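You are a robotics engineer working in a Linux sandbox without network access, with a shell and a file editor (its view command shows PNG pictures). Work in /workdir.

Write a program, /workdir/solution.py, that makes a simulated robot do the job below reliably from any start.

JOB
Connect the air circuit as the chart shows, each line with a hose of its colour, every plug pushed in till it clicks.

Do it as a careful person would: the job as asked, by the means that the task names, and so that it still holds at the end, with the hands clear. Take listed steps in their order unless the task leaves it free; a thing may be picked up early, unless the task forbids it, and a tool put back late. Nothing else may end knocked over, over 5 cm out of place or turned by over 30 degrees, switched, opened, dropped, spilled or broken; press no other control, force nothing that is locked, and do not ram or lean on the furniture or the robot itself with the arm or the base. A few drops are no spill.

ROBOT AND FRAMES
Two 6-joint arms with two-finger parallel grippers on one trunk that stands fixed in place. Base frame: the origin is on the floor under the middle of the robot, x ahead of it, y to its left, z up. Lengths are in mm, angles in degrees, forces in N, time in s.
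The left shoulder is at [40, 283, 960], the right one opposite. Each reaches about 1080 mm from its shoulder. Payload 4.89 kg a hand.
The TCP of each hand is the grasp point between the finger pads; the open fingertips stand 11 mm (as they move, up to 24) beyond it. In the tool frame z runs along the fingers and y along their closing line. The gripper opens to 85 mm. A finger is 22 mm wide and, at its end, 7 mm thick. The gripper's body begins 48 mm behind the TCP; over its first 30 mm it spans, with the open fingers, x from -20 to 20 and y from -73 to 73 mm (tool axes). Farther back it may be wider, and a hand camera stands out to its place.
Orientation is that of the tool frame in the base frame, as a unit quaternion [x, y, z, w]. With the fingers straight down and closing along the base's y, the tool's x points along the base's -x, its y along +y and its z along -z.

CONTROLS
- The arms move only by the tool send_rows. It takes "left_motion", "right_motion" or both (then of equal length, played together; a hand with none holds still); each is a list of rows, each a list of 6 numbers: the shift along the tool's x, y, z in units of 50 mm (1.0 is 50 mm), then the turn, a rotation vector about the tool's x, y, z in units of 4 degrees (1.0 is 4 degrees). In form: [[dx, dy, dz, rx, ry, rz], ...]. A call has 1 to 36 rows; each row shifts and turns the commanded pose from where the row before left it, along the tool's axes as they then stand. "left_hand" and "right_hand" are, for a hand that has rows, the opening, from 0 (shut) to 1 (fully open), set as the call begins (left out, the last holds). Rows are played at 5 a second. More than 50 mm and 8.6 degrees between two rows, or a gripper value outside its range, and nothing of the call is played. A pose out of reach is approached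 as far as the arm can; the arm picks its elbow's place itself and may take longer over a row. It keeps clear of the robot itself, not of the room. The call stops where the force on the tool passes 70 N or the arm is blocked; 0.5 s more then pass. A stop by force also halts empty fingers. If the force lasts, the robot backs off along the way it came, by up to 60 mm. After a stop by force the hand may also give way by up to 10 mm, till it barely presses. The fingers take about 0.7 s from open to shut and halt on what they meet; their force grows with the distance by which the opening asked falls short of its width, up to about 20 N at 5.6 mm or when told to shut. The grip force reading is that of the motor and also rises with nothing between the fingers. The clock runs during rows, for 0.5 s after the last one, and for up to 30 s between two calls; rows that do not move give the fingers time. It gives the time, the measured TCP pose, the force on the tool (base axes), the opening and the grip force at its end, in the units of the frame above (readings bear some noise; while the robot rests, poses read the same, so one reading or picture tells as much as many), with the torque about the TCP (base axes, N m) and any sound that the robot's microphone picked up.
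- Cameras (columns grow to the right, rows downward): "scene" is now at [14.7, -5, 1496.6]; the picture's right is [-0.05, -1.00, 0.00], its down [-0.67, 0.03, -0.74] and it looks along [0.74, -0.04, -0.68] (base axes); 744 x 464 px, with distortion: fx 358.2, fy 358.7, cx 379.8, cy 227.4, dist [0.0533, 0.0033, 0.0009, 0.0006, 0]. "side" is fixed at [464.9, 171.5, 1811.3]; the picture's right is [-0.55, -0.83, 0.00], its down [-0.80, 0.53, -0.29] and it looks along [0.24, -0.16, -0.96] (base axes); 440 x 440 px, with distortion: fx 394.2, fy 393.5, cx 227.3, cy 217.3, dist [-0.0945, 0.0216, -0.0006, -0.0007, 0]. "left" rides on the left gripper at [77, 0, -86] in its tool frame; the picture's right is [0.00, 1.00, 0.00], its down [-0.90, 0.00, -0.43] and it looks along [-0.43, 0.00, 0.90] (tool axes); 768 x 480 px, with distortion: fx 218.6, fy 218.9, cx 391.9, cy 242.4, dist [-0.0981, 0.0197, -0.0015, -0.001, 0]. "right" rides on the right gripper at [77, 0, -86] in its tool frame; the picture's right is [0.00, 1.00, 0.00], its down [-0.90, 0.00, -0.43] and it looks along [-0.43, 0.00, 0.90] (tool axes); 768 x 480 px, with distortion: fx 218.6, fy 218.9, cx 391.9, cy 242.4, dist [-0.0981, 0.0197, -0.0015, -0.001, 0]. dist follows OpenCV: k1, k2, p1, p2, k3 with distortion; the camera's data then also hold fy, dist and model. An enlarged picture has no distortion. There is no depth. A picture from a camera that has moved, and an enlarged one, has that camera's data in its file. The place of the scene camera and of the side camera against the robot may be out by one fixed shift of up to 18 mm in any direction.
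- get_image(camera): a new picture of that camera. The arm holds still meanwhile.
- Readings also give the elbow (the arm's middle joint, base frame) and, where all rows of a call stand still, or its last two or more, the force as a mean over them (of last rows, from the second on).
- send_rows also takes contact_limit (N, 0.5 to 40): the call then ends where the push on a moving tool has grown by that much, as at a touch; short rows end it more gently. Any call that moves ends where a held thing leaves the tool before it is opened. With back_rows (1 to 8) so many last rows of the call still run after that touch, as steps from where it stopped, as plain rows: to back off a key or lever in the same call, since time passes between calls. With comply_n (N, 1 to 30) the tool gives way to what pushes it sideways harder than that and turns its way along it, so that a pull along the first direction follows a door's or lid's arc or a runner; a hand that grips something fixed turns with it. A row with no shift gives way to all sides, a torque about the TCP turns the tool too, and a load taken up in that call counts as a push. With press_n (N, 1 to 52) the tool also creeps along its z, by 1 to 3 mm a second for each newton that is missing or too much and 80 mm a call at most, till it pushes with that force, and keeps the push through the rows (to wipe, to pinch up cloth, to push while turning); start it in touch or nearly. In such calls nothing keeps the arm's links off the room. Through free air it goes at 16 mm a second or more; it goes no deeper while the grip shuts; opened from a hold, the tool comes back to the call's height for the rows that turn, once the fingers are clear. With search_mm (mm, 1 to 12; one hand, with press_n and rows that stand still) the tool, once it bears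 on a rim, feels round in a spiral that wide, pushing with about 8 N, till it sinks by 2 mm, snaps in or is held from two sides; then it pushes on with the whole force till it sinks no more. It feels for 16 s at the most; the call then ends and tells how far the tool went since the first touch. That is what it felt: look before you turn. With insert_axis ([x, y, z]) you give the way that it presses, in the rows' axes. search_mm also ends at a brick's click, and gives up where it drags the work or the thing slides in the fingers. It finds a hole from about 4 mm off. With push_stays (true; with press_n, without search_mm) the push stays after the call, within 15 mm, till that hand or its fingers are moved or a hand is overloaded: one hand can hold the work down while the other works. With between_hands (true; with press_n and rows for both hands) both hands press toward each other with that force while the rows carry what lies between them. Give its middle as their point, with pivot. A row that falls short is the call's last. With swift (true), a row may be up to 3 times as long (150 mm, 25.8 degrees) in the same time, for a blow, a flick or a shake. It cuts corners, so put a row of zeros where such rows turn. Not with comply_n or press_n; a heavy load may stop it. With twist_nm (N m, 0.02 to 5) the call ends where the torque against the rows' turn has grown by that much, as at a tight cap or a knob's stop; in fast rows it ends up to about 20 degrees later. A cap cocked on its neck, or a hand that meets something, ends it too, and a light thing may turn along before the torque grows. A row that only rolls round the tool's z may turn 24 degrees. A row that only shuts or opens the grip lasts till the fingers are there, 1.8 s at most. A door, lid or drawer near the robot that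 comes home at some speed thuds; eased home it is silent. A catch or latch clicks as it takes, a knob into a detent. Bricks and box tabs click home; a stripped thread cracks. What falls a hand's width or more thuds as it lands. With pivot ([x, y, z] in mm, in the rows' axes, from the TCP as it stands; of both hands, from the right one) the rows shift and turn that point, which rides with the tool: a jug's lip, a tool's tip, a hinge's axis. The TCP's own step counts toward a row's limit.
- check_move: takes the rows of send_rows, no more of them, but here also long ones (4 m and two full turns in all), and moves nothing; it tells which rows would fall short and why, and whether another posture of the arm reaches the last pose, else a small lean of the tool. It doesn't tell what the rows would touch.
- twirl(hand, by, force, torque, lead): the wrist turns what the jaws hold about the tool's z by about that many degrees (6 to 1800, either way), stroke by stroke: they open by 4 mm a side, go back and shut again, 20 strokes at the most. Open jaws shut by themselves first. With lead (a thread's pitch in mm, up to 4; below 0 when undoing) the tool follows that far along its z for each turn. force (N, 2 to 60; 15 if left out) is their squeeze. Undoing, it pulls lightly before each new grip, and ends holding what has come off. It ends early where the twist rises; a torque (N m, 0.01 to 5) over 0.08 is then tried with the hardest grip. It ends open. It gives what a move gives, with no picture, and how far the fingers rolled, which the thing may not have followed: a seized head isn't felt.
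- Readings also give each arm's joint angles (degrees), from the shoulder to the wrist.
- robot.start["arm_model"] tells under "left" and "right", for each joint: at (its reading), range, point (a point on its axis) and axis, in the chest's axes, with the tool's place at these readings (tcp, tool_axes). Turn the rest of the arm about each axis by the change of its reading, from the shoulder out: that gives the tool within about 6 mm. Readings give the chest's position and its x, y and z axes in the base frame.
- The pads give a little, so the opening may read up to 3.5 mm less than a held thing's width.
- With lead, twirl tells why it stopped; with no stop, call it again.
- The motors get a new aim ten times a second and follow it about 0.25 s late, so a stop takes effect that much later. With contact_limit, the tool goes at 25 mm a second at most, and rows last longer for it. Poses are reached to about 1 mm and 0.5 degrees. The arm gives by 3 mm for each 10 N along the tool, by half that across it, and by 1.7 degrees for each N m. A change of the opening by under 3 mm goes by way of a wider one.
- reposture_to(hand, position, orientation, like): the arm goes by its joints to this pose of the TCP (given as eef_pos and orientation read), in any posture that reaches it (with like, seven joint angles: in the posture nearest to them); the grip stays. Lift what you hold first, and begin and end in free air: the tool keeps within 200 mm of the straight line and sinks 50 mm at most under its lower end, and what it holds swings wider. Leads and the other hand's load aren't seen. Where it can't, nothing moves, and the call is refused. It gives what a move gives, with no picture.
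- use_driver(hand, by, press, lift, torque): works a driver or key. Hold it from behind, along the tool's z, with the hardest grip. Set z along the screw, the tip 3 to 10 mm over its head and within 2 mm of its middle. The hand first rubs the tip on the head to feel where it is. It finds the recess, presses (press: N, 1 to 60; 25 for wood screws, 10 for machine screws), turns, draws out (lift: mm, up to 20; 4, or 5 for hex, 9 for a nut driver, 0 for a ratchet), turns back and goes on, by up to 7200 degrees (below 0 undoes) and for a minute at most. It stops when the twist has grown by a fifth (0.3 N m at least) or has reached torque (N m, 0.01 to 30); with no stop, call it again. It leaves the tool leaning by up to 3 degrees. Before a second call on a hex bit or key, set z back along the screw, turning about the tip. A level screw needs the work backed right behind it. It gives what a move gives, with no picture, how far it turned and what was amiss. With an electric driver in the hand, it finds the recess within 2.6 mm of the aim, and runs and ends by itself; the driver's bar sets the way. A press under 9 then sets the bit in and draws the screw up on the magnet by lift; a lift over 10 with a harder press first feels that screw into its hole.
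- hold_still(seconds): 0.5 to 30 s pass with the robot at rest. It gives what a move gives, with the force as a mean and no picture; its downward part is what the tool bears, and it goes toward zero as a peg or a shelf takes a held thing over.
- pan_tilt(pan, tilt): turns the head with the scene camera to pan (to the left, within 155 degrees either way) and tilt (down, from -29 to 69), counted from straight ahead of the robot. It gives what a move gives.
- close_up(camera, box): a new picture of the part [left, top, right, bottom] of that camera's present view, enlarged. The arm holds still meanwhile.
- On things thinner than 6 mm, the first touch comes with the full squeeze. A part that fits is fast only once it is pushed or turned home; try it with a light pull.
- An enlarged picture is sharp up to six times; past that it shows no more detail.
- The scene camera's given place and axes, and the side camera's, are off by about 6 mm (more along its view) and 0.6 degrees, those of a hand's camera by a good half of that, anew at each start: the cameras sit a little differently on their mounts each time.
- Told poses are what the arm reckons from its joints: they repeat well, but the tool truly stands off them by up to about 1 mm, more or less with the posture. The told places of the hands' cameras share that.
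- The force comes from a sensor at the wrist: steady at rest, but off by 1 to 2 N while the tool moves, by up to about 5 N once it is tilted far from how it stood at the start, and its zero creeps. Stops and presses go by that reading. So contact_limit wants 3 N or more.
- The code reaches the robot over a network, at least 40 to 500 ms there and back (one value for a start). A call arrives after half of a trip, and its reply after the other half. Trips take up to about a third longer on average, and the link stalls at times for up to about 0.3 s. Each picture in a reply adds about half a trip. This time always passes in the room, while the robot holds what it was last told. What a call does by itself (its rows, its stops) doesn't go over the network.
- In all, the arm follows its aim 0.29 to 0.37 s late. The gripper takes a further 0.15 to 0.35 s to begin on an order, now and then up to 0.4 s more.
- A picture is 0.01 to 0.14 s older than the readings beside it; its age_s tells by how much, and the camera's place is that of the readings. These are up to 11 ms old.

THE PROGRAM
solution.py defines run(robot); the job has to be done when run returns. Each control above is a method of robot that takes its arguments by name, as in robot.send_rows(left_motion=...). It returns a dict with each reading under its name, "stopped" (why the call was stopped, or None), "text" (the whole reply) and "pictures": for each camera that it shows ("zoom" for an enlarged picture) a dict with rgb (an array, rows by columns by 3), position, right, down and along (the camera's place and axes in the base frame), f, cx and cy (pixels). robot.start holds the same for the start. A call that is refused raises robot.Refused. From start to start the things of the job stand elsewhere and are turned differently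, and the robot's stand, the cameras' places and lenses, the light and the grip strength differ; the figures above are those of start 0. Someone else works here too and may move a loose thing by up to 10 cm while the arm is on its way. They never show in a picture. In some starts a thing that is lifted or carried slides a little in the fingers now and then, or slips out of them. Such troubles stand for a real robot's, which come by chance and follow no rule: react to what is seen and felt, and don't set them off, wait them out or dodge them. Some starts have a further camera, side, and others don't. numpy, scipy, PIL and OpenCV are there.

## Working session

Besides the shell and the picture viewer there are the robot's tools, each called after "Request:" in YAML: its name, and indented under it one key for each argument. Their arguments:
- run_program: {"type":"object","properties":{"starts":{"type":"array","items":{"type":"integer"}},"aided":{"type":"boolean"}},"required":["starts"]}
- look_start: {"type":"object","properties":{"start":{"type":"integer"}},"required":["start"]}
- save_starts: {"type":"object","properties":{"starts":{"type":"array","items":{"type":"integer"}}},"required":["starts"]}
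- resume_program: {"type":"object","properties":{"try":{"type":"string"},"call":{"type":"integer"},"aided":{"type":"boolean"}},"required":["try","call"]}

Start 0 reads:
time: 0.0
left_eef_pos: [516.6, 217.8, 1103.1]
left_orientation: [0.001, 1.0, 0.0, 0.0]
left_force: [0.0, 0.0, 0.0]
left_wrist_torque: [0.0, 0.0, 0.0]
left_gripper_width: 85.3
left_finger_force: 0.1
left_joint angles: [8.3, -1.2, 0.0, 97.1, 95.8, 90.0, 8.3]
left_elbow: [50.1, 414.0, 1385.0]
right_eef_pos: [517.9, -214.8, 1096.1]
right_orientation: [0.002, 1.0, 0.001, 0.001]
right_force: [0.0, 0.0, 0.0]
right_wrist_torque: [0.0, 0.0, 0.0]
right_gripper_width: 85.3
right_finger_force: 0.0
right_joint angles: [8.6, -0.8, 0.0, 97.7, 96.9, 89.9, 8.8]
right_elbow: [53.0, -413.9, 1385.3]
chest position: [-0.0, -0.0, 959.9]
chest axes: [[1.0, -0.0004, 0.0], [0.0004, 1.0, 0.0], [0.0, 0.0, 1.0]]
head pan, tilt: [-2.8, 42.5]
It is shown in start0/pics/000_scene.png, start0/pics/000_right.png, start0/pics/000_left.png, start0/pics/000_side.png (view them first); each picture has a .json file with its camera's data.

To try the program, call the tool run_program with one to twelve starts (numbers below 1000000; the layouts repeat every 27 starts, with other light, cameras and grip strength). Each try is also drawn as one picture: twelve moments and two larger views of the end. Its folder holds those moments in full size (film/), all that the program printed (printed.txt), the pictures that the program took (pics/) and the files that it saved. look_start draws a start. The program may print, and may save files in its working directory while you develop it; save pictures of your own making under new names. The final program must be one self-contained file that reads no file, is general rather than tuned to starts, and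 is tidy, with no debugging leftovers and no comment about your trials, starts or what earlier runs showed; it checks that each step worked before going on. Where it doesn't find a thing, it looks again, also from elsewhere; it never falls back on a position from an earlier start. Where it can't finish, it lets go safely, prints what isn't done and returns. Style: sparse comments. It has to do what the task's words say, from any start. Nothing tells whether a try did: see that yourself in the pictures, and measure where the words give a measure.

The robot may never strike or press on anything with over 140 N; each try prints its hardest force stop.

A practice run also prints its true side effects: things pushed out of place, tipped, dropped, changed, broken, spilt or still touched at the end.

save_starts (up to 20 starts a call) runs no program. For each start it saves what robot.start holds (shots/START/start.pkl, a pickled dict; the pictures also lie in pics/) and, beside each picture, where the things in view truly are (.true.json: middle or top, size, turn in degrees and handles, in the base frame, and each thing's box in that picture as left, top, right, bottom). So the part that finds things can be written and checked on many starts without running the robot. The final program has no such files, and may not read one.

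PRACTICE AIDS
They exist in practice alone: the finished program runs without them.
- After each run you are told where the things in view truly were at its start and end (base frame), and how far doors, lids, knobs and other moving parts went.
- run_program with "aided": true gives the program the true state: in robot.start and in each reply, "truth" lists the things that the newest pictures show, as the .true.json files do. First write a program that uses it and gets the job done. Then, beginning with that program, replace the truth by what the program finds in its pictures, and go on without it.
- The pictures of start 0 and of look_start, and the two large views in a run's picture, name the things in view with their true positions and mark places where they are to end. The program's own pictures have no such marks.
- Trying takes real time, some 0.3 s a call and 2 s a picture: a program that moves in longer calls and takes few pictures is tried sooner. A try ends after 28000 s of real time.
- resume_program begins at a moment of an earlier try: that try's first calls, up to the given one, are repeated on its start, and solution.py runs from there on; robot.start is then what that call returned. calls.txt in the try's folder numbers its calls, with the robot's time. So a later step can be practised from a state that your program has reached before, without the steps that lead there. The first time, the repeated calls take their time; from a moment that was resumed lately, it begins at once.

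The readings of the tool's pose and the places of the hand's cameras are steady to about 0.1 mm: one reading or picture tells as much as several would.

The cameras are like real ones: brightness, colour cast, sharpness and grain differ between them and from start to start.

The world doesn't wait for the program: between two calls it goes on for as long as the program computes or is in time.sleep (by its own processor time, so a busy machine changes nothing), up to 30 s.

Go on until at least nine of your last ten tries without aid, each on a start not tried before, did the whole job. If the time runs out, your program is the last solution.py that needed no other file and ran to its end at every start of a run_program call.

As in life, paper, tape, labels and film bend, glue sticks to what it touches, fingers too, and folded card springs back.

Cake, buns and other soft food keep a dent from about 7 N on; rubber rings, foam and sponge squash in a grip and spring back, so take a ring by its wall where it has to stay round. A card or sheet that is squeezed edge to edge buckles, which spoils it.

```bash
cd /workdir && ls -laR . | head -50 && cat start0/pics/*.json | head -150; nproc; free -g; python3 -c "import sys,cv2,numpy,scipy;print(sys.version,cv2.__version__,numpy.__version__,scipy.__version__)"
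```

```text
.:
total 16
drwxr-xr-x  4 agent agent 4096 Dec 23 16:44 .
drwxr-xr-x 22 root  root  4096 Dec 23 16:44 ..
drwxr-xr-x  2 agent agent 4096 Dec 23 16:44 pics
drwxr-xr-x  3 agent agent 4096 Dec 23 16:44 start0

./pics:
total 8
drwxr-xr-x 2 agent agent 4096 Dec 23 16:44 .
drwxr-xr-x 4 agent agent 4096 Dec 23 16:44 ..

./start0:
total 12
drwxr-xr-x 3 agent agent 4096 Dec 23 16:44 .
drwxr-xr-x 4 agent agent 4096 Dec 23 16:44 ..
drwxr-xr-x 2 agent agent 4096 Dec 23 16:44 pics

./start0/pics:
total 1532
drwxr-xr-x 2 agent agent   4096 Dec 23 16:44 .
drwxr-xr-x 3 agent agent   4096 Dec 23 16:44 ..
-rw-r--r-- 1 agent agent    274 Jan  1  1970 000_left.json
-rw-r--r-- 1 agent agent 419647 Jan  1  1970 000_left.png
-rw-r--r-- 1 agent agent    269 Jan  1  1970 000_right.json
-rw-r--r-- 1 agent agent 395338 Jan  1  1970 000_right.png
-rw-r--r-- 1 agent agent    270 Jan  1  1970 000_scene.json
-rw-r--r-- 1 agent agent 469763 Jan  1  1970 000_scene.png
-rw-r--r-- 1 agent agent    277 Jan  1  1970 000_side.json
-rw-r--r-- 1 agent agent 251923 Jan  1  1970 000_side.png
{"position": [439.8, 218.3, 1189.0], "right": [0.0016, 1.0, -0.0001], "down": [0.9019, -0.0014, 0.4319], "along": [0.4319, -0.0008, -0.9019], "f": 218.6, "cx": 391.9, "cy": 242.4, "fy": 218.9, "dist": [-0.0981, 0.0197, -0.0015, -0.001, 0], "model": "radial", "age_s": 0.125}{"position": [441.3, -214.9, 1181.3], "right": [0.0038, 1.0, 0.002], "down": [0.9017, -0.0043, 0.4323], "along": [0.4323, 0.0, -0.9017], "f": 218.6, "cx": 391.9, "cy": 242.4, "fy": 218.9, "dist": [-0.0981, 0.0197, -0.0015, -0.001, 0], "model": "radial", "age_s": 0.126}{"position": [14.7, -5.0, 1496.6], "right": [-0.05, -0.9987, 0.0], "down": [-0.6745, 0.0338, -0.7375], "along": [0.7366, -0.0369, -0.6754], "f": 358.2, "cx": 379.8, "cy": 227.4, "fy":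 358.7, "dist": [0.0533, 0.0033, 0.0009, 0.0006, 0], "model": "radial", "age_s": 0.117}{"position": [464.9, 171.5, 1811.3], "right": [-0.5525, -0.8335, 0.0], "down": [-0.7976, 0.5287, -0.2904], "along": [0.2421, -0.1605, -0.9569], "f": 394.2, "cx": 227.3, "cy": 217.3, "fy": 393.5, "dist": [-0.0945, 0.0216, -0.0006, -0.0007, 0], "model": "radial", "age_s": 0.131}2
               total        used        free      shared  buff/cache   available
Mem:               3           0           3           0           0           3
Swap:              0           0           0
3.13.15 (main, Aug  5 2026, 12:25:43) [GCC 15.3.0] 4.12.0 2.3.5 1.16.1
```

View /workdir/start0/pics/000_scene.png

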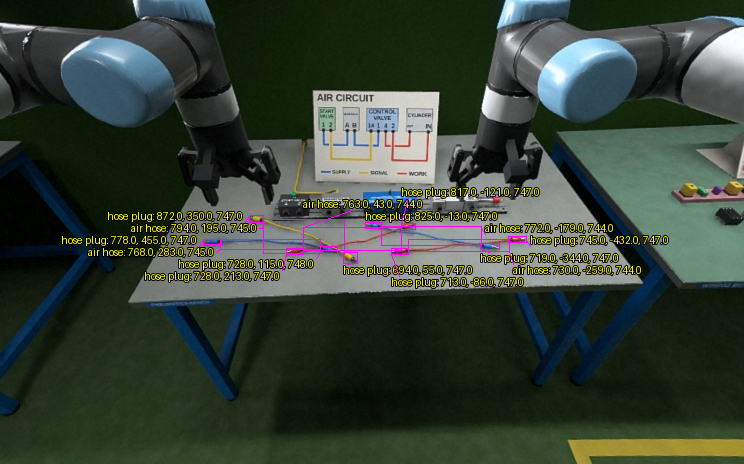

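View /workdir/start0/pics/000_right.png

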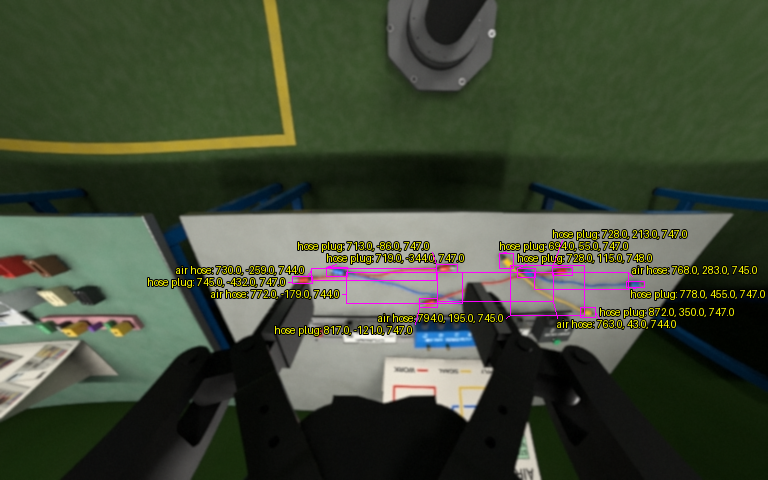

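View /workdir/start0/pics/000_left.png

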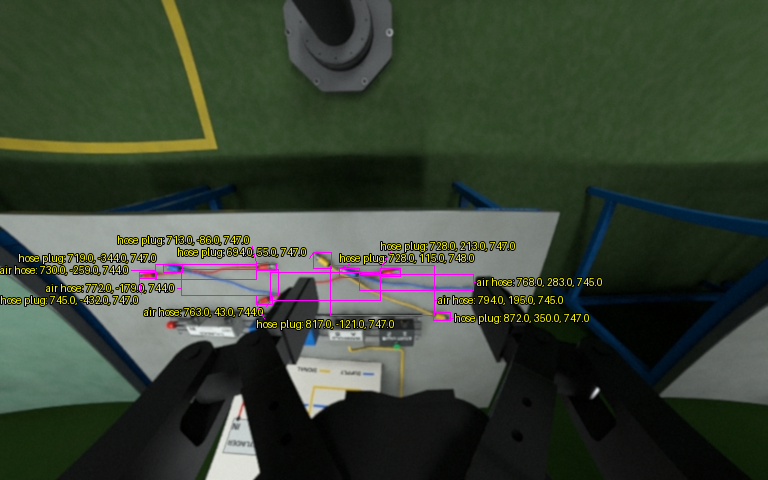

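View /workdir/start0/pics/000_side.png

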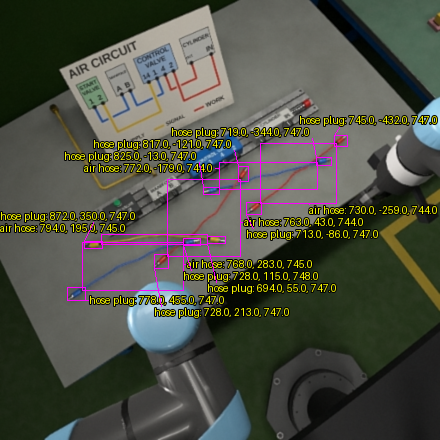

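Request:
save_starts:
  starts: [0,1,2,3,4,5,6,7,8,9,10,11,12,13,14,15,16,17,18,19]

```text
shots/0: start.pkl, pics/000_scene.true.json, pics/000_right.true.json, pics/000_left.true.json, pics/000_side.true.json
shots/1: start.pkl, pics/000_scene.true.json, pics/000_right.true.json, pics/000_left.true.json, pics/000_side.true.json
shots/2: start.pkl, pics/000_scene.true.json, pics/000_right.true.json, pics/000_left.true.json, pics/000_side.true.json
shots/3: start.pkl, pics/000_scene.true.json, pics/000_right.true.json, pics/000_left.true.json, pics/000_side.true.json
shots/4: start.pkl, pics/000_scene.true.json, pics/000_right.true.json, pics/000_left.true.json, pics/000_side.true.json
shots/5: start.pkl, pics/000_scene.true.json, pics/000_right.true.json, pics/000_left.true.json, pics/000_side.true.json
shots/6: start.pkl, pics/000_scene.true.json, pics/000_right.true.json, pics/000_left.true.json, pics/000_side.true.json
shots/7: start.pkl, pics/000_scene.true.json, pics/000_right.true.json, pics/000_left.true.json, pics/000_side.true.json
shots/8: start.pkl, pics/000_scene.true.json, pics/000_right.true.json, pics/000_left.true.json, pics/000_side.true.json
shots/9: start.pkl, pics/000_scene.true.json, pics/000_right.true.json, pics/000_left.true.json, pics/000_side.true.json
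shots/10: start.pkl, pics/000_scene.true.json, pics/000_right.true.json, pics/000_left.true.json, pics/000_side.true.json
shots/11: start.pkl, pics/000_scene.true.json, pics/000_right.true.json, pics/000_left.true.json, pics/000_side.true.json
shots/12: start.pkl, pics/000_scene.true.json, pics/000_right.true.json, pics/000_left.true.json, pics/000_side.true.json
shots/13: start.pkl, pics/000_scene.true.json, pics/000_right.true.json, pics/000_left.true.json, pics/000_side.true.json
shots/14: start.pkl, pics/000_scene.true.json, pics/000_right.true.json, pics/000_left.true.json, pics/000_side.true.json
shots/15: start.pkl, pics/000_scene.true.json, pics/000_right.true.json, pics/000_left.true.json, pics/000_side.true.json
shots/16: start.pkl, pics/000_scene.true.json, pics/000_right.true.json, pics/000_left.true.json, pics/000_side.true.json
shots/17: start.pkl, pics/000_scene.true.json, pics/000_right.true.json, pics/000_left.true.json, pics/000_side.true.json
shots/18: start.pkl, pics/000_scene.true.json, pics/000_right.true.json, pics/000_left.true.json, pics/000_side.true.json
shots/19: start.pkl, pics/000_scene.true.json, pics/000_right.true.json, pics/000_left.true.json, pics/000_side.true.json
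```

Request:
look_start:
  start: 1

```text
time: 0.0
left_eef_pos: [584.3, 198.2, 1049.1]
left_orientation: [0.001, 1.0, 0.0, 0.0]
left_force: [0.0, 0.0, 0.0]
left_wrist_torque: [0.0, 0.0, 0.0]
left_gripper_width: 85.3
left_finger_force: 0.0
left_joint angles: [9.3, 9.6, 0.0, 93.3, 102.9, 90.0, 9.2]
left_elbow: [129.1, 402.0, 1378.8]
right_eef_pos: [599.1, -331.9, 1063.5]
right_orientation: [0.0, 1.0, 0.001, 0.0]
right_force: [0.0, 0.0, 0.0]
right_wrist_torque: [0.0, 0.0, 0.0]
right_gripper_width: 85.3
right_finger_force: 0.0
right_joint angles: [-4.9, 6.1, 0.0, 95.2, 101.4, 89.9, -4.9]
right_elbow: [106.1, -417.1, 1383.0]
chest position: [0.0, 0.1, 960.1]
chest axes: [[1.0, -0.0004, 0.0], [0.0004, 1.0, 0.0], [0.0, 0.0, 1.0]]
head pan, tilt: [-1.8, 43.6]
pictures: runs/002_start1/pics/000_scene.png, runs/002_start1/pics/000_right.png, runs/002_start1/pics/000_left.png, runs/002_start1/pics/000_side.png
```

```bash
cd /workdir && ls shots/0 shots/0/pics && cat shots/0/pics/000_scene.true.json && python3 -c "
import pickle
d=pickle.load(open('shots/0/start.pkl','rb'))
for k,v in d.items():
    if k=='pictures':
        for c,p in v.items(): print(c,{kk:(vv if kk!='rgb' else vv.shape) for kk,vv in p.items()})
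    else: print(k,':',v)
"
```

```text
shots/0:
pics
start.pkl

shots/0/pics:
000_left.json
000_left.png
000_left.true.json
000_right.json
000_right.png
000_right.true.json
000_scene.json
000_scene.png
000_scene.true.json
000_side.json
000_side.png
000_side.true.json
{"time_s": 0.0, "things": [{"name": "air hose", "centre": [772.0, -179.0, 744.0], "corners": [[726.0, -322.0, 748.0], [817.0, -36.0, 747.0], [817.0, -36.0, 747.0], [726.0, -322.0, 748.0]], "top_z": 749.0, "box": [381, 226, 481, 245]}, {"name": "hose plug", "centre": [825.0, -13.0, 747.0], "size": [15.0, 14.0, 49.0], "yaw": -19.0, "tilt": 90, "foot_top_z": [740.0, 754.0], "box": [365, 222, 381, 228]}, {"name": "hose plug", "centre": [719.0, -344.0, 747.0], "size": [15.0, 14.0, 49.0], "yaw": 163.0, "tilt": 88, "foot_top_z": [740.0, 755.0], "box": [480, 243, 499, 249]}, {"name": "air hose", "centre": [768.0, 283.0, 745.0], "corners": [[736.0, 137.0, 748.0], [778.0, 432.0, 747.0], [778.0, 432.0, 747.0], [736.0, 137.0, 748.0]], "top_z": 748.0, "box": [220, 239, 320, 249]}, {"name": "hose plug", "centre": [778.0, 455.0, 747.0], "size": [15.0, 14.0, 49.0], "yaw": 1.0, "tilt": 90, "foot_top_z": [737.0, 757.0], "box": [203, 239, 221, 244]}, {"name": "hose plug", "centre": [728.0, 115.0, 748.0], "size": [15.0, 14.0, 49.0], "yaw": 158.0, "tilt": 89, "foot_top_z": [737.0, 758.0], "box": [320, 246, 337, 253]}, {"name": "air hose", "centre": [794.0, 195.0, 745.0], "corners": [[710.0, 72.0, 748.0], [864.0, 328.0, 747.0], [864.0, 328.0, 747.0], [710.0, 72.0, 748.0]], "top_z": 748.0, "box": [263, 219, 344, 253]}, {"name": "hose plug", "centre": [872.0, 350.0, 747.0], "size": [15.0, 14.0, 49.0], "yaw": -21.0, "tilt": 90, "foot_top_z": [737.0, 757.0], "box": [249, 215, 263, 222]}, {"name": "hose plug", "centre": [694.0, 55.0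, 747.0], "size": [15.0, 14.0, 49.0], "yaw": 138.0, "tilt": 88, "foot_top_z": [737.0, 758.0], "box": [343, 252, 357, 263]}, {"name": "air hose", "centre": [763.0, 43.0, 744.0], "corners": [[808.0, -99.0, 748.0], [808.0, -99.0, 748.0], [732.0, 190.0, 747.0], [732.0, 190.0, 747.0]], "top_z": 748.0, "box": [303, 227, 401, 250]}, {"name": "hose plug", "centre": [728.0, 213.0, 747.0], "size": [15.0, 14.0, 49.0], "yaw": 10.0, "tilt": 90, "foot_top_z": [740.0, 754.0], "box": [286, 248, 303, 254]}, {"name": "hose plug", "centre": [817.0, -121.0, 747.0], "size": [15.0, 14.0, 49.0], "yaw": -157.0, "tilt": 89, "foot_top_z": [740.0, 755.0], "box": [401, 223, 415, 229]}, {"name": "air hose", "centre": [730.0, -259.0, 744.0], "corners": [[742.0, -408.0, 747.0], [742.0, -408.0, 747.0], [715.0, -109.0, 747.0], [715.0, -109.0, 747.0]], "top_z": 747.0, "box": [408, 239, 509, 251]}, {"name": "hose plug", "centre": [713.0, -86.0, 747.0], "size": [15.0, 14.0, 49.0], "yaw": 5.0, "tilt": 90, "foot_top_z": [740.0, 754.0], "box": [391, 248, 408, 254]}, {"name": "hose plug", "centre": [745.0, -432.0, 747.0], "size": [15.0, 14.0, 49.0], "yaw": -175.0, "tilt": 90, "foot_top_z": [740.0, 754.0], "box": [508, 236, 526, 242]}]}stopped : None
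text : time: 0.0
left_eef_pos: [516.6, 217.8, 1103.1]
left_orientation: [0.001, 1.0, 0.0, 0.0]
left_force: [0.0, 0.0, 0.0]
left_wrist_torque: [0.0, 0.0, 0.0]
left_gripper_width: 85.3
left_finger_force: 0.1
left_joint angles: [8.3, -1.2, 0.0, 97.1, 95.8, 90.0, 8.3]
left_elbow: [50.1, 414.0, 1385.0]
right_eef_pos: [517.9, -214.8, 1096.1]
right_orientation: [0.002, 1.0, 0.001, 0.001]
right_force: [0.0, 0.0, 0.0]
right_wrist_torque: [0.0, 0.0, 0.0]
right_gripper_width: 85.3
right_finger_force: 0.0
right_joint angles: [8.6, -0.8, 0.0, 97.7, 96.9, 89.9, 8.8]
right_elbow: [53.0, -413.9, 1385.3]
chest position: [-0.0, -0.0, 959.9]
chest axes: [[1.0, -0.0004, 0.0], [0.0004, 1.0, 0.0], [0.0, 0.0, 1.0]]
head pan, tilt: [-2.8, 42.5]
time : 0.0
left_eef_pos : [516.6, 217.8, 1103.1]
left_orientation : [0.001, 1.0, 0.0, 0.0]
left_force : [0.0, 0.0, 0.0]
left_wrist_torque : [0.0, 0.0, 0.0]
left_gripper_width : 85.3
left_finger_force : 0.1
left_joint angles : [8.3, -1.2, 0.0, 97.1, 95.8, 90.0, 8.3]
left_elbow : [50.1, 414.0, 1385.0]
right_eef_pos : [517.9, -214.8, 1096.1]
right_orientation : [0.002, 1.0, 0.001, 0.001]
right_force : [0.0, 0.0, 0.0]
right_wrist_torque : [0.0, 0.0, 0.0]
right_gripper_width : 85.3
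right_finger_force : 0.0
right_joint angles : [8.6, -0.8, 0.0, 97.7, 96.9, 89.9, 8.8]
right_elbow : [53.0, -413.9, 1385.3]
chest position : [-0.0, -0.0, 959.9]
chest axes : [[1.0, -0.0004, 0.0], [0.0004, 1.0, 0.0], [0.0, 0.0, 1.0]]
head pan, tilt : [-2.8, 42.5]
scene {'position': array([  14.7,   -5. , 1496.6]), 'right': array([-0.05  , -0.9987,  0.    ]), 'down': array([-0.6745,  0.0338, -0.7375]), 'along': array([ 0.7366, -0.0369, -0.6754]), 'f': 358.2, 'cx': 379.8, 'cy': 227.4, 'fy': 358.7, 'dist': array([0.0533, 0.0033, 0.0009, 0.0006, 0.    ]), 'model': 'radial', 'age_s': 0.117, 'rgb': (464, 744, 3)}
right {'position': array([ 441.3, -214.9, 1181.3]), 'right': array([0.0038, 1.    , 0.002 ]), 'down': array([ 0.9017, -0.0043,  0.4323]), 'along': array([ 0.4323,  0.    , -0.9017]), 'f': 218.6, 'cx': 391.9, 'cy': 242.4, 'fy': 218.9, 'dist': array([-0.0981,  0.0197, -0.0015, -0.001 ,  0.    ]), 'model': 'radial', 'age_s': 0.126, 'rgb': (480, 768, 3)}
left {'position': array([ 439.8,  218.3, 1189. ]), 'right': array([ 1.6e-03,  1.0e+00, -1.0e-04]), 'down': array([ 0.9019, -0.0014,  0.4319]), 'along': array([ 4.319e-01, -8.000e-04, -9.019e-01]), 'f': 218.6, 'cx': 391.9, 'cy': 242.4, 'fy': 218.9, 'dist': array([-0.0981,  0.0197, -0.0015, -0.001 ,  0.    ]), 'model': 'radial', 'age_s': 0.125, 'rgb': (480, 768, 3)}
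side {'position': array([ 464.9,  171.5, 1811.3]), 'right': array([-0.5525, -0.8335,  0.    ]), 'down': array([-0.7976,  0.5287, -0.2904]), 'along': array([ 0.2421, -0.1605, -0.9569]), 'f': 394.2, 'cx': 227.3, 'cy': 217.3, 'fy': 393.5, 'dist': array([-0.0945,  0.0216, -0.0006, -0.0007,  0.    ]), 'model': 'radial', 'age_s': 0.131, 'rgb': (440, 440, 3)}
arm_model : {'left': {'at': [8.31, -1.24, 0.0, 97.07, 95.85, 90.0, 8.28], 'range': [[-170.0, 170.0], [-95.0, 112.0], [0.0, 0.0], [2.0, 164.0], [-66.0, 273.0], [-170.0, 170.0], [-175.0, 175.0]], 'point': [[60.0, 420.0, 0.0], [40.1, 283.4, 0.0], [40.1, 283.4, 0.0], [49.9, 414.4, 424.9], [435.7, 358.0, 385.1], [417.4, 232.4, 385.1], [516.4, 217.9, 285.1]], 'axis': [[0.0, 0.0, -1.0], [0.1446, 0.9895, 0.0], [0.0, 0.0, 0.0], [0.1446, 0.9895, 0.0], [-0.1446, -0.9895, 0.0], [0.9895, -0.1446, 0.0004], [-0.0004, 0.0001, 1.0]], 'slides': [False, False, False, False, False, False, False], 'tcp': [516.4, 217.9, 143.1], 'tool_axes': [[-1.0, 0.0005, -0.0004], [0.0005, 1.0, -0.0001], [0.0004, -0.0001, -1.0]]}, 'right': {'at': [8.62, -0.8, 0.0, 97.68, 96.95, 89.91, 8.76], 'range': [[-170.0, 170.0], [-95.0, 112.0], [0.0, 0.0], [2.0, 164.0], [-66.0, 273.0], [-170.0, 170.0], [-175.0, 175.0]], 'point': [[60.0, -420.0, 0.0], [39.3, -283.6, 0.0], [39.3, -283.6, 0.0], [53.1, -414.0, 425.0], [437.8, -355.6, 378.0], [418.8, -230.1, 378.0], [517.8, -214.9, 278.1]], 'axis': [[0.0, 0.0, 1.0], [-0.1499, 0.9887, 0.0], [0.0, 0.0, 0.0], [-0.1499, 0.9887, 0.0], [0.1499, -0.9887, 0.0], [-0.9887, -0.1499, -0.0012], [0.0009, 0.0018, -1.0]], 'slides': [False, False, False, False, False, False, False], 'tcp': [517.9, -214.7, 136.1], 'tool_axes': [[-1.0, 0.0025, -0.0009], [0.0025, 1.0, 0.0018], [0.0009, 0.0018, -1.0]]}}
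```

Request:
save_starts:
  starts: [20,21,22,23,24,25,26]

```text
shots/20: start.pkl, pics/000_scene.true.json, pics/000_right.true.json, pics/000_left.true.json, pics/000_side.true.json
shots/21: start.pkl, pics/000_scene.true.json, pics/000_right.true.json, pics/000_left.true.json, pics/000_side.true.json
shots/22: start.pkl, pics/000_scene.true.json, pics/000_right.true.json, pics/000_left.true.json, pics/000_side.true.json
shots/23: start.pkl, pics/000_scene.true.json, pics/000_right.true.json, pics/000_left.true.json, pics/000_side.true.json
shots/24: start.pkl, pics/000_scene.true.json, pics/000_right.true.json, pics/000_left.true.json, pics/000_side.true.json
shots/25: start.pkl, pics/000_scene.true.json, pics/000_right.true.json, pics/000_left.true.json, pics/000_side.true.json
shots/26: start.pkl, pics/000_scene.true.json, pics/000_right.true.json, pics/000_left.true.json, pics/000_side.true.json
```

```bash
cd /workdir && mkdir -p v && cat > tools_m.py <<'E'
import pickle,cv2,numpy as np
def load(s): return pickle.load(open(f'shots/{s}/start.pkl','rb'))
E
python3 -c "
from tools_m import *
import numpy as np
for part in range(3):
    ims=[]
    for s in range(part*9,part*9+9):
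        d=load(s); im=d['pictures']['scene']['rgb'][30:350,90:650][:,:,::-1].copy()
        cv2.putText(im,str(s),(5,20),0,0.7,(0,255,255),2)
        ims.append(im)
    g=np.vstack([np.hstack(ims[i*3:i*3+3]) for i in range(3)])
    cv2.imwrite(f'v/scenes{part}.png',g)
for s in range(27):
    d=load(s); print(s,list(d['pictures']),d['left_eef_pos'],d['right_eef_pos'],d['head pan, tilt'],d['pictures']['scene']['position'],d['pictures']['scene']['f'],d['pictures']['left']['f'], d['chest position'])
"
```

```text
0 ['scene', 'right', 'left', 'side'] [516.6, 217.8, 1103.1] [517.9, -214.8, 1096.1] [-2.8, 42.5] [  14.7   -5.  1496.6] 358.2 218.6 [-0.0, -0.0, 959.9]
1 ['scene', 'right', 'left', 'side'] [584.3, 198.2, 1049.1] [599.1, -331.9, 1063.5] [-1.8, 43.6] [  13.6   -3.2 1494.5] 291.6 218.6 [0.0, 0.1, 960.1]
2 ['scene', 'right', 'left', 'side'] [658.0, 391.5, 1012.8] [582.5, -187.5, 1083.7] [-1.3, 43.8] [  13.5   -2.3 1494.3] 346.9 218.6 [-0.0, -0.1, 960.0]
3 ['scene', 'right', 'left', 'side'] [513.5, 308.5, 1082.0] [585.9, -238.7, 1008.2] [-3.4, 42.7] [  14.5   -5.9 1496.1] 333.5 218.6 [0.0, 0.2, 960.0]
4 ['scene', 'right', 'left', 'side'] [515.0, 221.0, 1101.5] [580.4, -207.5, 1060.2] [-5.3, 37.4] [  19.2   -9.8 1505.8] 326.8 218.6 [-0.1, 0.2, 959.8]
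5 ['scene', 'right', 'left', 'side'] [555.1, 208.4, 1113.8] [590.3, -386.3, 1070.2] [-4.5, 43.8] [  13.1   -7.9 1494.2] 282.5 218.6 [0.1, 0.0, 960.0]
6 ['scene', 'right', 'left', 'side'] [667.0, 255.0, 1035.9] [691.6, -339.9, 1016.5] [-6.7, 42.2] [  14.5  -11.8 1497.1] 363.3 218.6 [-0.0, -0.2, 960.1]
7 ['scene', 'right', 'left', 'side'] [579.3, 213.7, 1107.8] [528.0, -190.7, 1048.0] [-1.4, 42.0] [  15.3   -2.6 1497.4] 379.9 218.6 [0.0, 0.2, 960.1]
8 ['scene', 'right', 'left', 'side'] [594.9, 256.5, 1074.7] [542.5, -142.1, 1024.6] [-1.7, 43.5] [  13.7   -3.  1494.7] 368.9 218.6 [-0.0, 0.1, 960.0]
9 ['scene', 'right', 'left', 'side'] [575.2, 321.2, 1075.9] [589.7, -160.1, 1112.7] [-0.3, 43.7] [ 1.3600e+01 -6.0000e-01  1.4944e+03] 305.8 218.6 [0.1, 0.2, 959.8]
10 ['scene', 'right', 'left', 'side'] [588.7, 394.4, 1072.9] [546.4, -121.5, 1096.1] [5.7, 43.5] [  13.3   10.  1494.9] 306.6 218.6 [-0.0, -0.0, 960.1]
11 ['scene', 'right', 'left', 'side'] [653.5, 460.6, 1079.5] [550.2, -103.5, 1102.4] [6.9, 42.8] [  13.7   12.1 1495.9] 307.2 218.6 [0.0, -0.1, 959.9]
12 ['scene', 'right', 'left', 'side'] [574.2, 268.0, 1038.4] [560.1, -206.9, 1099.2] [-3.6, 44.9] [  12.1   -6.2 1492.4] 278.6 218.6 [-0.1, -0.1, 960.2]
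13 ['scene', 'right', 'left', 'side'] [590.2, 438.1, 1020.2] [555.7, -73.8, 1019.3] [5.6, 44.7] [  12.1    9.6 1492.8] 309.5 218.6 [0.1, -0.0, 960.2]
14 ['scene', 'right', 'left', 'side'] [631.0, 377.4, 1064.5] [523.2, -201.5, 1036.0] [5.5, 44.3] [  12.5    9.4 1493.3] 357.7 218.6 [0.1, -0.2, 959.9]
15 ['scene', 'right', 'left', 'side'] [705.8, 286.3, 1029.6] [541.6, -146.2, 1103.0] [3.9, 42.8] [  14.3    6.9 1496. ] 339.7 218.6 [0.1, 0.1, 959.9]
16 ['scene', 'right', 'left', 'side'] [656.0, 220.9, 1027.1] [517.0, -216.2, 1012.3] [2.6, 44.0] [  13.2    4.4 1493.9] 336.0 218.6 [-0.2, -0.1, 960.1]
17 ['scene', 'right', 'left', 'side'] [615.6, 279.7, 1045.4] [578.8, -153.9, 1075.0] [-3.3, 43.1] [  14.    -5.8 1495.4] 282.9 218.6 [0.0, 0.0, 960.0]
18 ['scene', 'right', 'left', 'side'] [589.5, 325.5, 1093.3] [539.4, -153.3, 1038.1] [1.2, 43.3] [  14.     2.1 1495.2] 346.5 218.6 [-0.1, 0.1, 960.0]
19 ['scene', 'right', 'left', 'side'] [550.6, 264.3, 1047.9] [547.6, -119.0, 1013.2] [3.2, 43.3] [  13.9    5.7 1495.1] 332.4 218.6 [0.0, 0.1, 959.9]
20 ['scene', 'right', 'left', 'side'] [534.4, 395.2, 1036.2] [533.2, -172.3, 1078.2] [3.9, 43.3] [  13.9    6.9 1495.2] 317.1 218.6 [0.0, 0.0, 960.1]
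21 ['scene', 'right', 'left', 'side'] [574.9, 251.2, 1054.3] [659.2, -252.8, 1014.8] [9.3, 43.2] [  12.8   16.1 1495.2] 339.9 218.6 [0.0, -0.1, 960.1]
22 ['scene', 'right', 'left', 'side'] [514.2, 221.7, 1086.7] [529.6, -185.6, 1059.4] [2.7, 43.3] [  13.9    4.8 1495.2] 386.1 218.6 [-0.1, -0.1, 960.1]
23 ['scene', 'right', 'left', 'side'] [616.6, 431.2, 1018.6] [582.0, -219.2, 1077.9] [4.7, 43.9] [  13.     8.1 1494. ] 359.6 218.6 [-0.2, -0.1, 960.1]
24 ['scene', 'right', 'left', 'side'] [521.8, 204.4, 1101.7] [572.7, -290.8, 1049.3] [-0.2, 42.3] [ 1.5000e+01 -3.0000e-01  1.4968e+03] 363.1 218.6 [0.0, 0.0, 960.0]
25 ['scene', 'right', 'left', 'side'] [583.1, 266.4, 1049.1] [625.6, -212.0, 1037.0] [-5.0, 43.6] [  13.3   -8.8 1494.6] 323.1 218.6 [0.3, 0.0, 960.0]
26 ['scene', 'right', 'left', 'side'] [686.8, 316.0, 1027.1] [666.9, -248.2, 1008.3] [-4.3, 45.2] [  11.7   -7.4 1491.8] 336.3 218.6 [0.0, -0.0, 960.1]
```

View /workdir/v/scenes0.png

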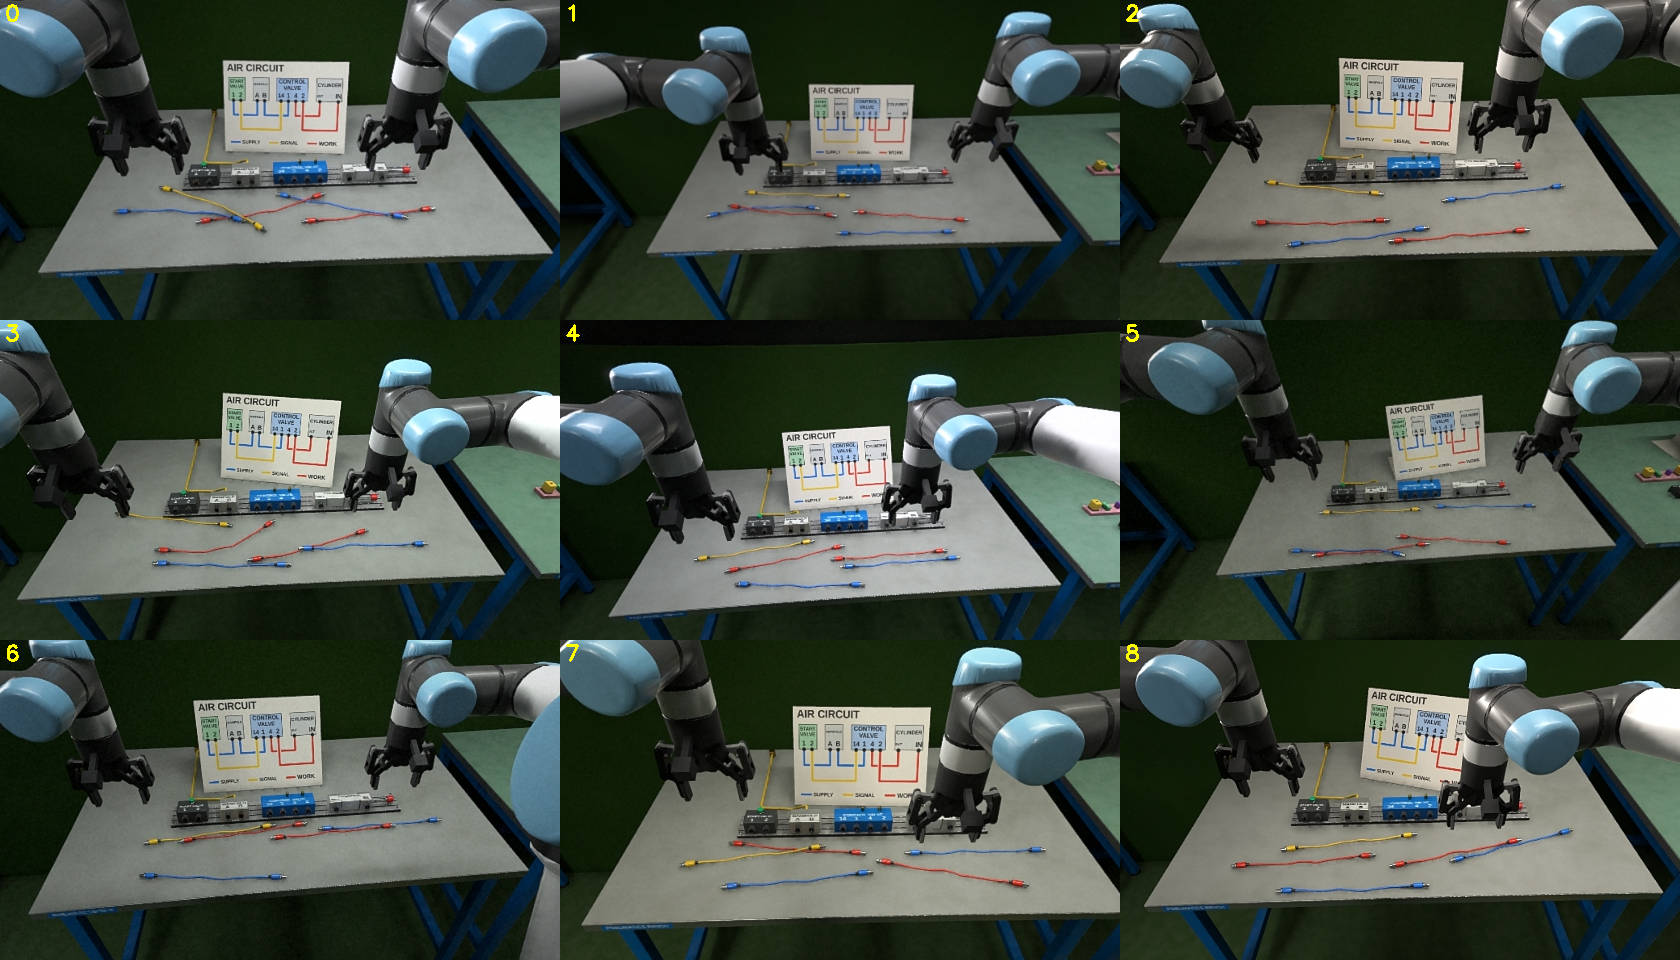

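View /workdir/v/scenes1.png

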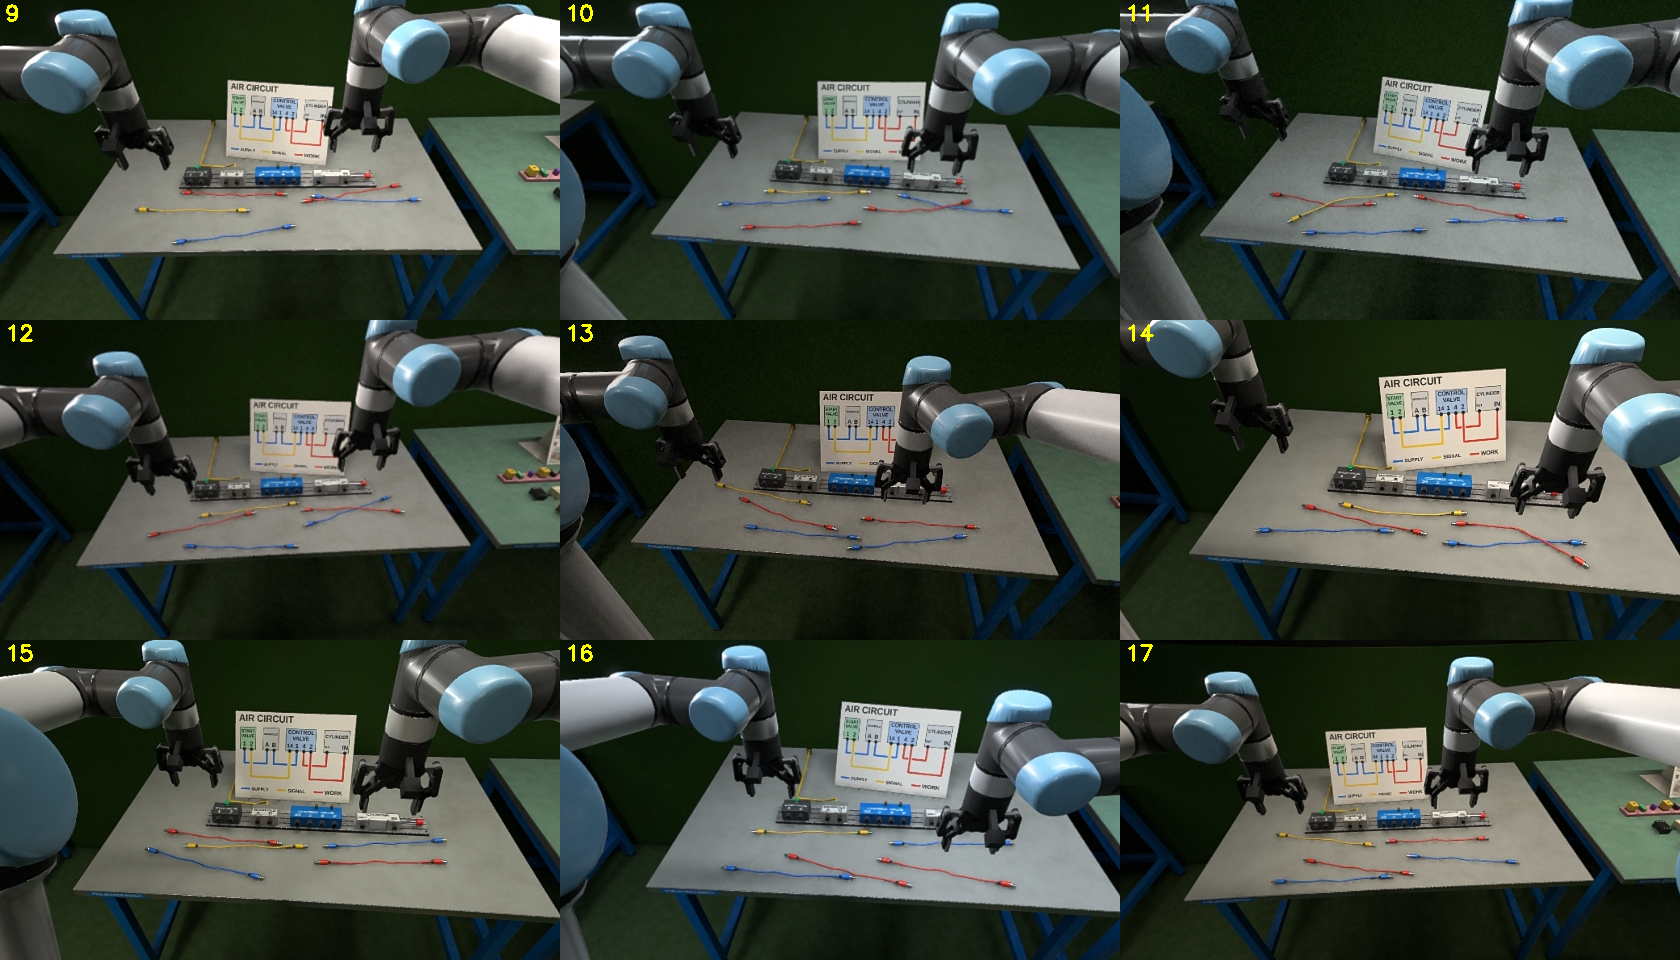

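View /workdir/v/scenes2.png

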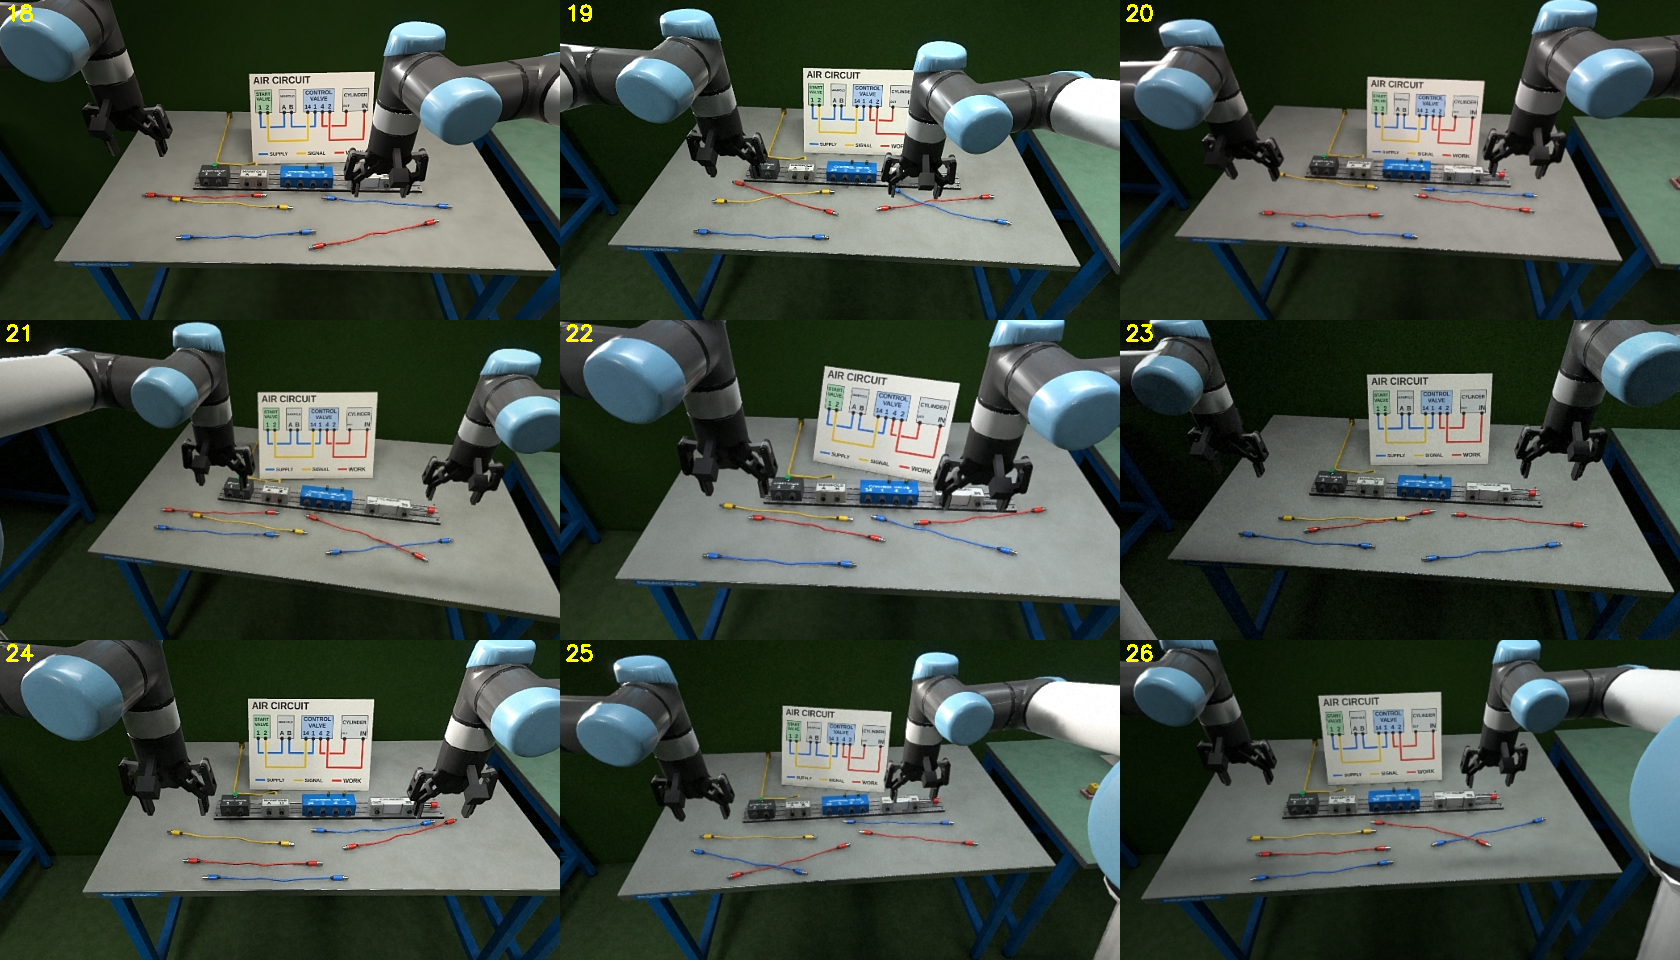

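```bash
cd /workdir && cat > solution.py <<'E'
import numpy as np, cv2
def run(robot):
    print({k:v for k,v in robot.start.items() if k not in('pictures','text','arm_model')})
    r=robot.close_up(camera='scene',box=[290,80,460,190]); print(r['text']); print({k:v for k,v in r['pictures']['zoom'].items() if k!='rgb'}, r['pictures']['zoom']['rgb'].shape)
    r=robot.close_up(camera='scene',box=[265,160,389,240])
    r=robot.close_up(camera='scene',box=[350,160,474,240])
    r=robot.close_up(camera='scene',box=[420,160,544,240])
    r=robot.close_up(camera='scene',box=[190,150,550,290]);print(r['pictures']['zoom']['rgb'].shape)
    r=robot.close_up(camera='scene',box=[300,200,424,280])
    print(r['text'])
    print([x for x in dir(robot) if not x.startswith('_')])
E
```

```text
(no output)
```

Request:
run_program:
  starts: [0]
  aided: true

```text
start 0: the program ran to its end; ended at 4 s after 6 calls; force stops 0; side effects: none; picture: runs/004_start0/film.png
truly, at the start (base frame, mm): air hose middle [772.0, -179.0, 744.0]; hose plug middle [825.0, -13.0, 747.0], turned -19.0 degrees; hose plug middle [719.0, -344.0, 747.0], turned 163.0 degrees; air hose middle [768.0, 283.0, 745.0]; hose plug middle [778.0, 455.0, 747.0], turned 1.0 degrees; hose plug middle [728.0, 115.0, 748.0], turned 158.0 degrees; air hose middle [794.0, 195.0, 745.0]; hose plug middle [872.0, 350.0, 747.0], turned -21.0 degrees; hose plug middle [694.0, 55.0, 747.0], turned 138.0 degrees; air hose middle [763.0, 43.0, 744.0]; hose plug middle [728.0, 213.0, 747.0], turned 10.0 degrees; hose plug middle [817.0, -121.0, 747.0], turned -157.0 degrees; air hose middle [730.0, -259.0, 744.0]; hose plug middle [713.0, -86.0, 747.0], turned 5.0 degrees; hose plug middle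 [745.0, -432.0, 747.0], turned -175.0 degrees
truly, at the end (base frame, mm): air hose middle [772.0, -179.0, 744.0]; hose plug middle [825.0, -13.0, 747.0], turned -19.0 degrees; hose plug middle [719.0, -344.0, 747.0], turned 163.0 degrees; air hose middle [768.0, 283.0, 745.0]; hose plug middle [778.0, 455.0, 747.0], turned 1.0 degrees; hose plug middle [728.0, 115.0, 748.0], turned 158.0 degrees; air hose middle [794.0, 195.0, 745.0]; hose plug middle [872.0, 350.0, 747.0], turned -21.0 degrees; hose plug middle [694.0, 55.0, 747.0], turned 138.0 degrees; air hose middle [763.0, 43.0, 744.0]; hose plug middle [728.0, 213.0, 747.0], turned 10.0 degrees; hose plug middle [817.0, -121.0, 747.0], turned -157.0 degrees; air hose middle [730.0, -259.0, 744.0]; hose plug middle [713.0, -86.0, 747.0], turned 5.0 degrees; hose plug middle [745.0, -432.0, 747.0], turned -175.0 degrees
 'top_z': 749.0}, {'name': 'hose plug', 'centre': [825.0, -13.0, 747.0], 'size': [15.0, 14.0, 49.0], 'yaw': -19.0, 'tilt': 90, 'foot_top_z': [740.0, 754.0]}, {'name': 'hose plug', 'centre': [719.0, -344.0, 747.0], 'size': [15.0, 14.0, 49.0], 'yaw': 163.0, 'tilt': 88, 'foot_top_z': [740.0, 755.0]}, {'name': 'air hose', 'centre': [768.0, 283.0, 745.0], 'corners': [[736.0, 137.0, 748.0], [778.0, 432.0, 747.0], [778.0, 432.0, 747.0], [736.0, 137.0, 748.0]], 'top_z': 748.0}, {'name': 'hose plug', 'centre': [778.0, 455.0, 747.0], 'size': [15.0, 14.0, 49.0], 'yaw': 1.0, 'tilt': 90, 'foot_top_z': [737.0, 757.0]}, {'name': 'hose plug', 'centre': [728.0, 115.0, 748.0], 'size': [15.0, 14.0, 49.0], 'yaw': 158.0, 'tilt': 89, 'foot_top_z': [737.0, 758.0]}, {'name': 'air hose', 'centre': [794.0, 195.0, 745.0], 'corners': [[710.0, 72.0, 748.0], [864.0, 328.0, 747.0], [864.0, 328.0, 747.0], [710.0, 72.0, 748.0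]], 'top_z': 748.0}, {'name': 'hose plug', 'centre': [872.0, 350.0, 747.0], 'size': [15.0, 14.0, 49.0], 'yaw': -21.0, 'tilt': 90, 'foot_top_z': [737.0, 757.0]}, {'name': 'hose plug', 'centre': [694.0, 55.0, 747.0], 'size': [15.0, 14.0, 49.0], 'yaw': 138.0, 'tilt': 88, 'foot_top_z': [737.0, 758.0]}, {'name': 'air hose', 'centre': [763.0, 43.0, 744.0], 'corners': [[808.0, -99.0, 748.0], [808.0, -99.0, 748.0], [732.0, 190.0, 747.0], [732.0, 190.0, 747.0]], 'top_z': 748.0}, {'name': 'hose plug', 'centre': [728.0, 213.0, 747.0], 'size': [15.0, 14.0, 49.0], 'yaw': 10.0, 'tilt': 90, 'foot_top_z': [740.0, 754.0]}, {'name': 'hose plug', 'centre': [817.0, -121.0, 747.0], 'size': [15.0, 14.0, 49.0], 'yaw': -157.0, 'tilt': 89, 'foot_top_z': [740.0, 755.0]}, {'name': 'air hose', 'centre': [730.0, -259.0, 744.0], 'corners': [[742.0, -408.0, 747.0], [742.0, -408.0, 747.0], [715.0, -109.0, 747.0], [715.0, -109.0, 747.0]], 'top_z': 747.0}, {'name': 'hose plug', 'centre': [713.0, -86.0, 747.0], 'size': [15.0, 14.0, 49.0], 'yaw': 5.0, 'tilt': 90, 'foot_top_z': [740.0, 754.0]}, {'name': 'hose plug', 'centre': [745.0, -432.0, 747.0], 'size': [15.0, 14.0, 49.0], 'yaw': -175.0, 'tilt': 90, 'foot_top_z': [740.0, 754.0]}]}
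4.24 times; it has an f, cx and cy of its own
{'position': array([  14.7,   -5. , 1496.6]), 'right': array([-0.0496, -0.9988,  0.    ]), 'down': array([-0.6745,  0.0335, -0.7375]), 'along': array([ 0.7366, -0.0366, -0.6754]), 'f': 1520.3, 'cx': 392.3, 'cy': 619.8, 'age_s': 0.121} (462, 744, 3)
(462, 744, 3)
5.79 times; it has an f, cx and cy of its own
['Refused', 'start']
```

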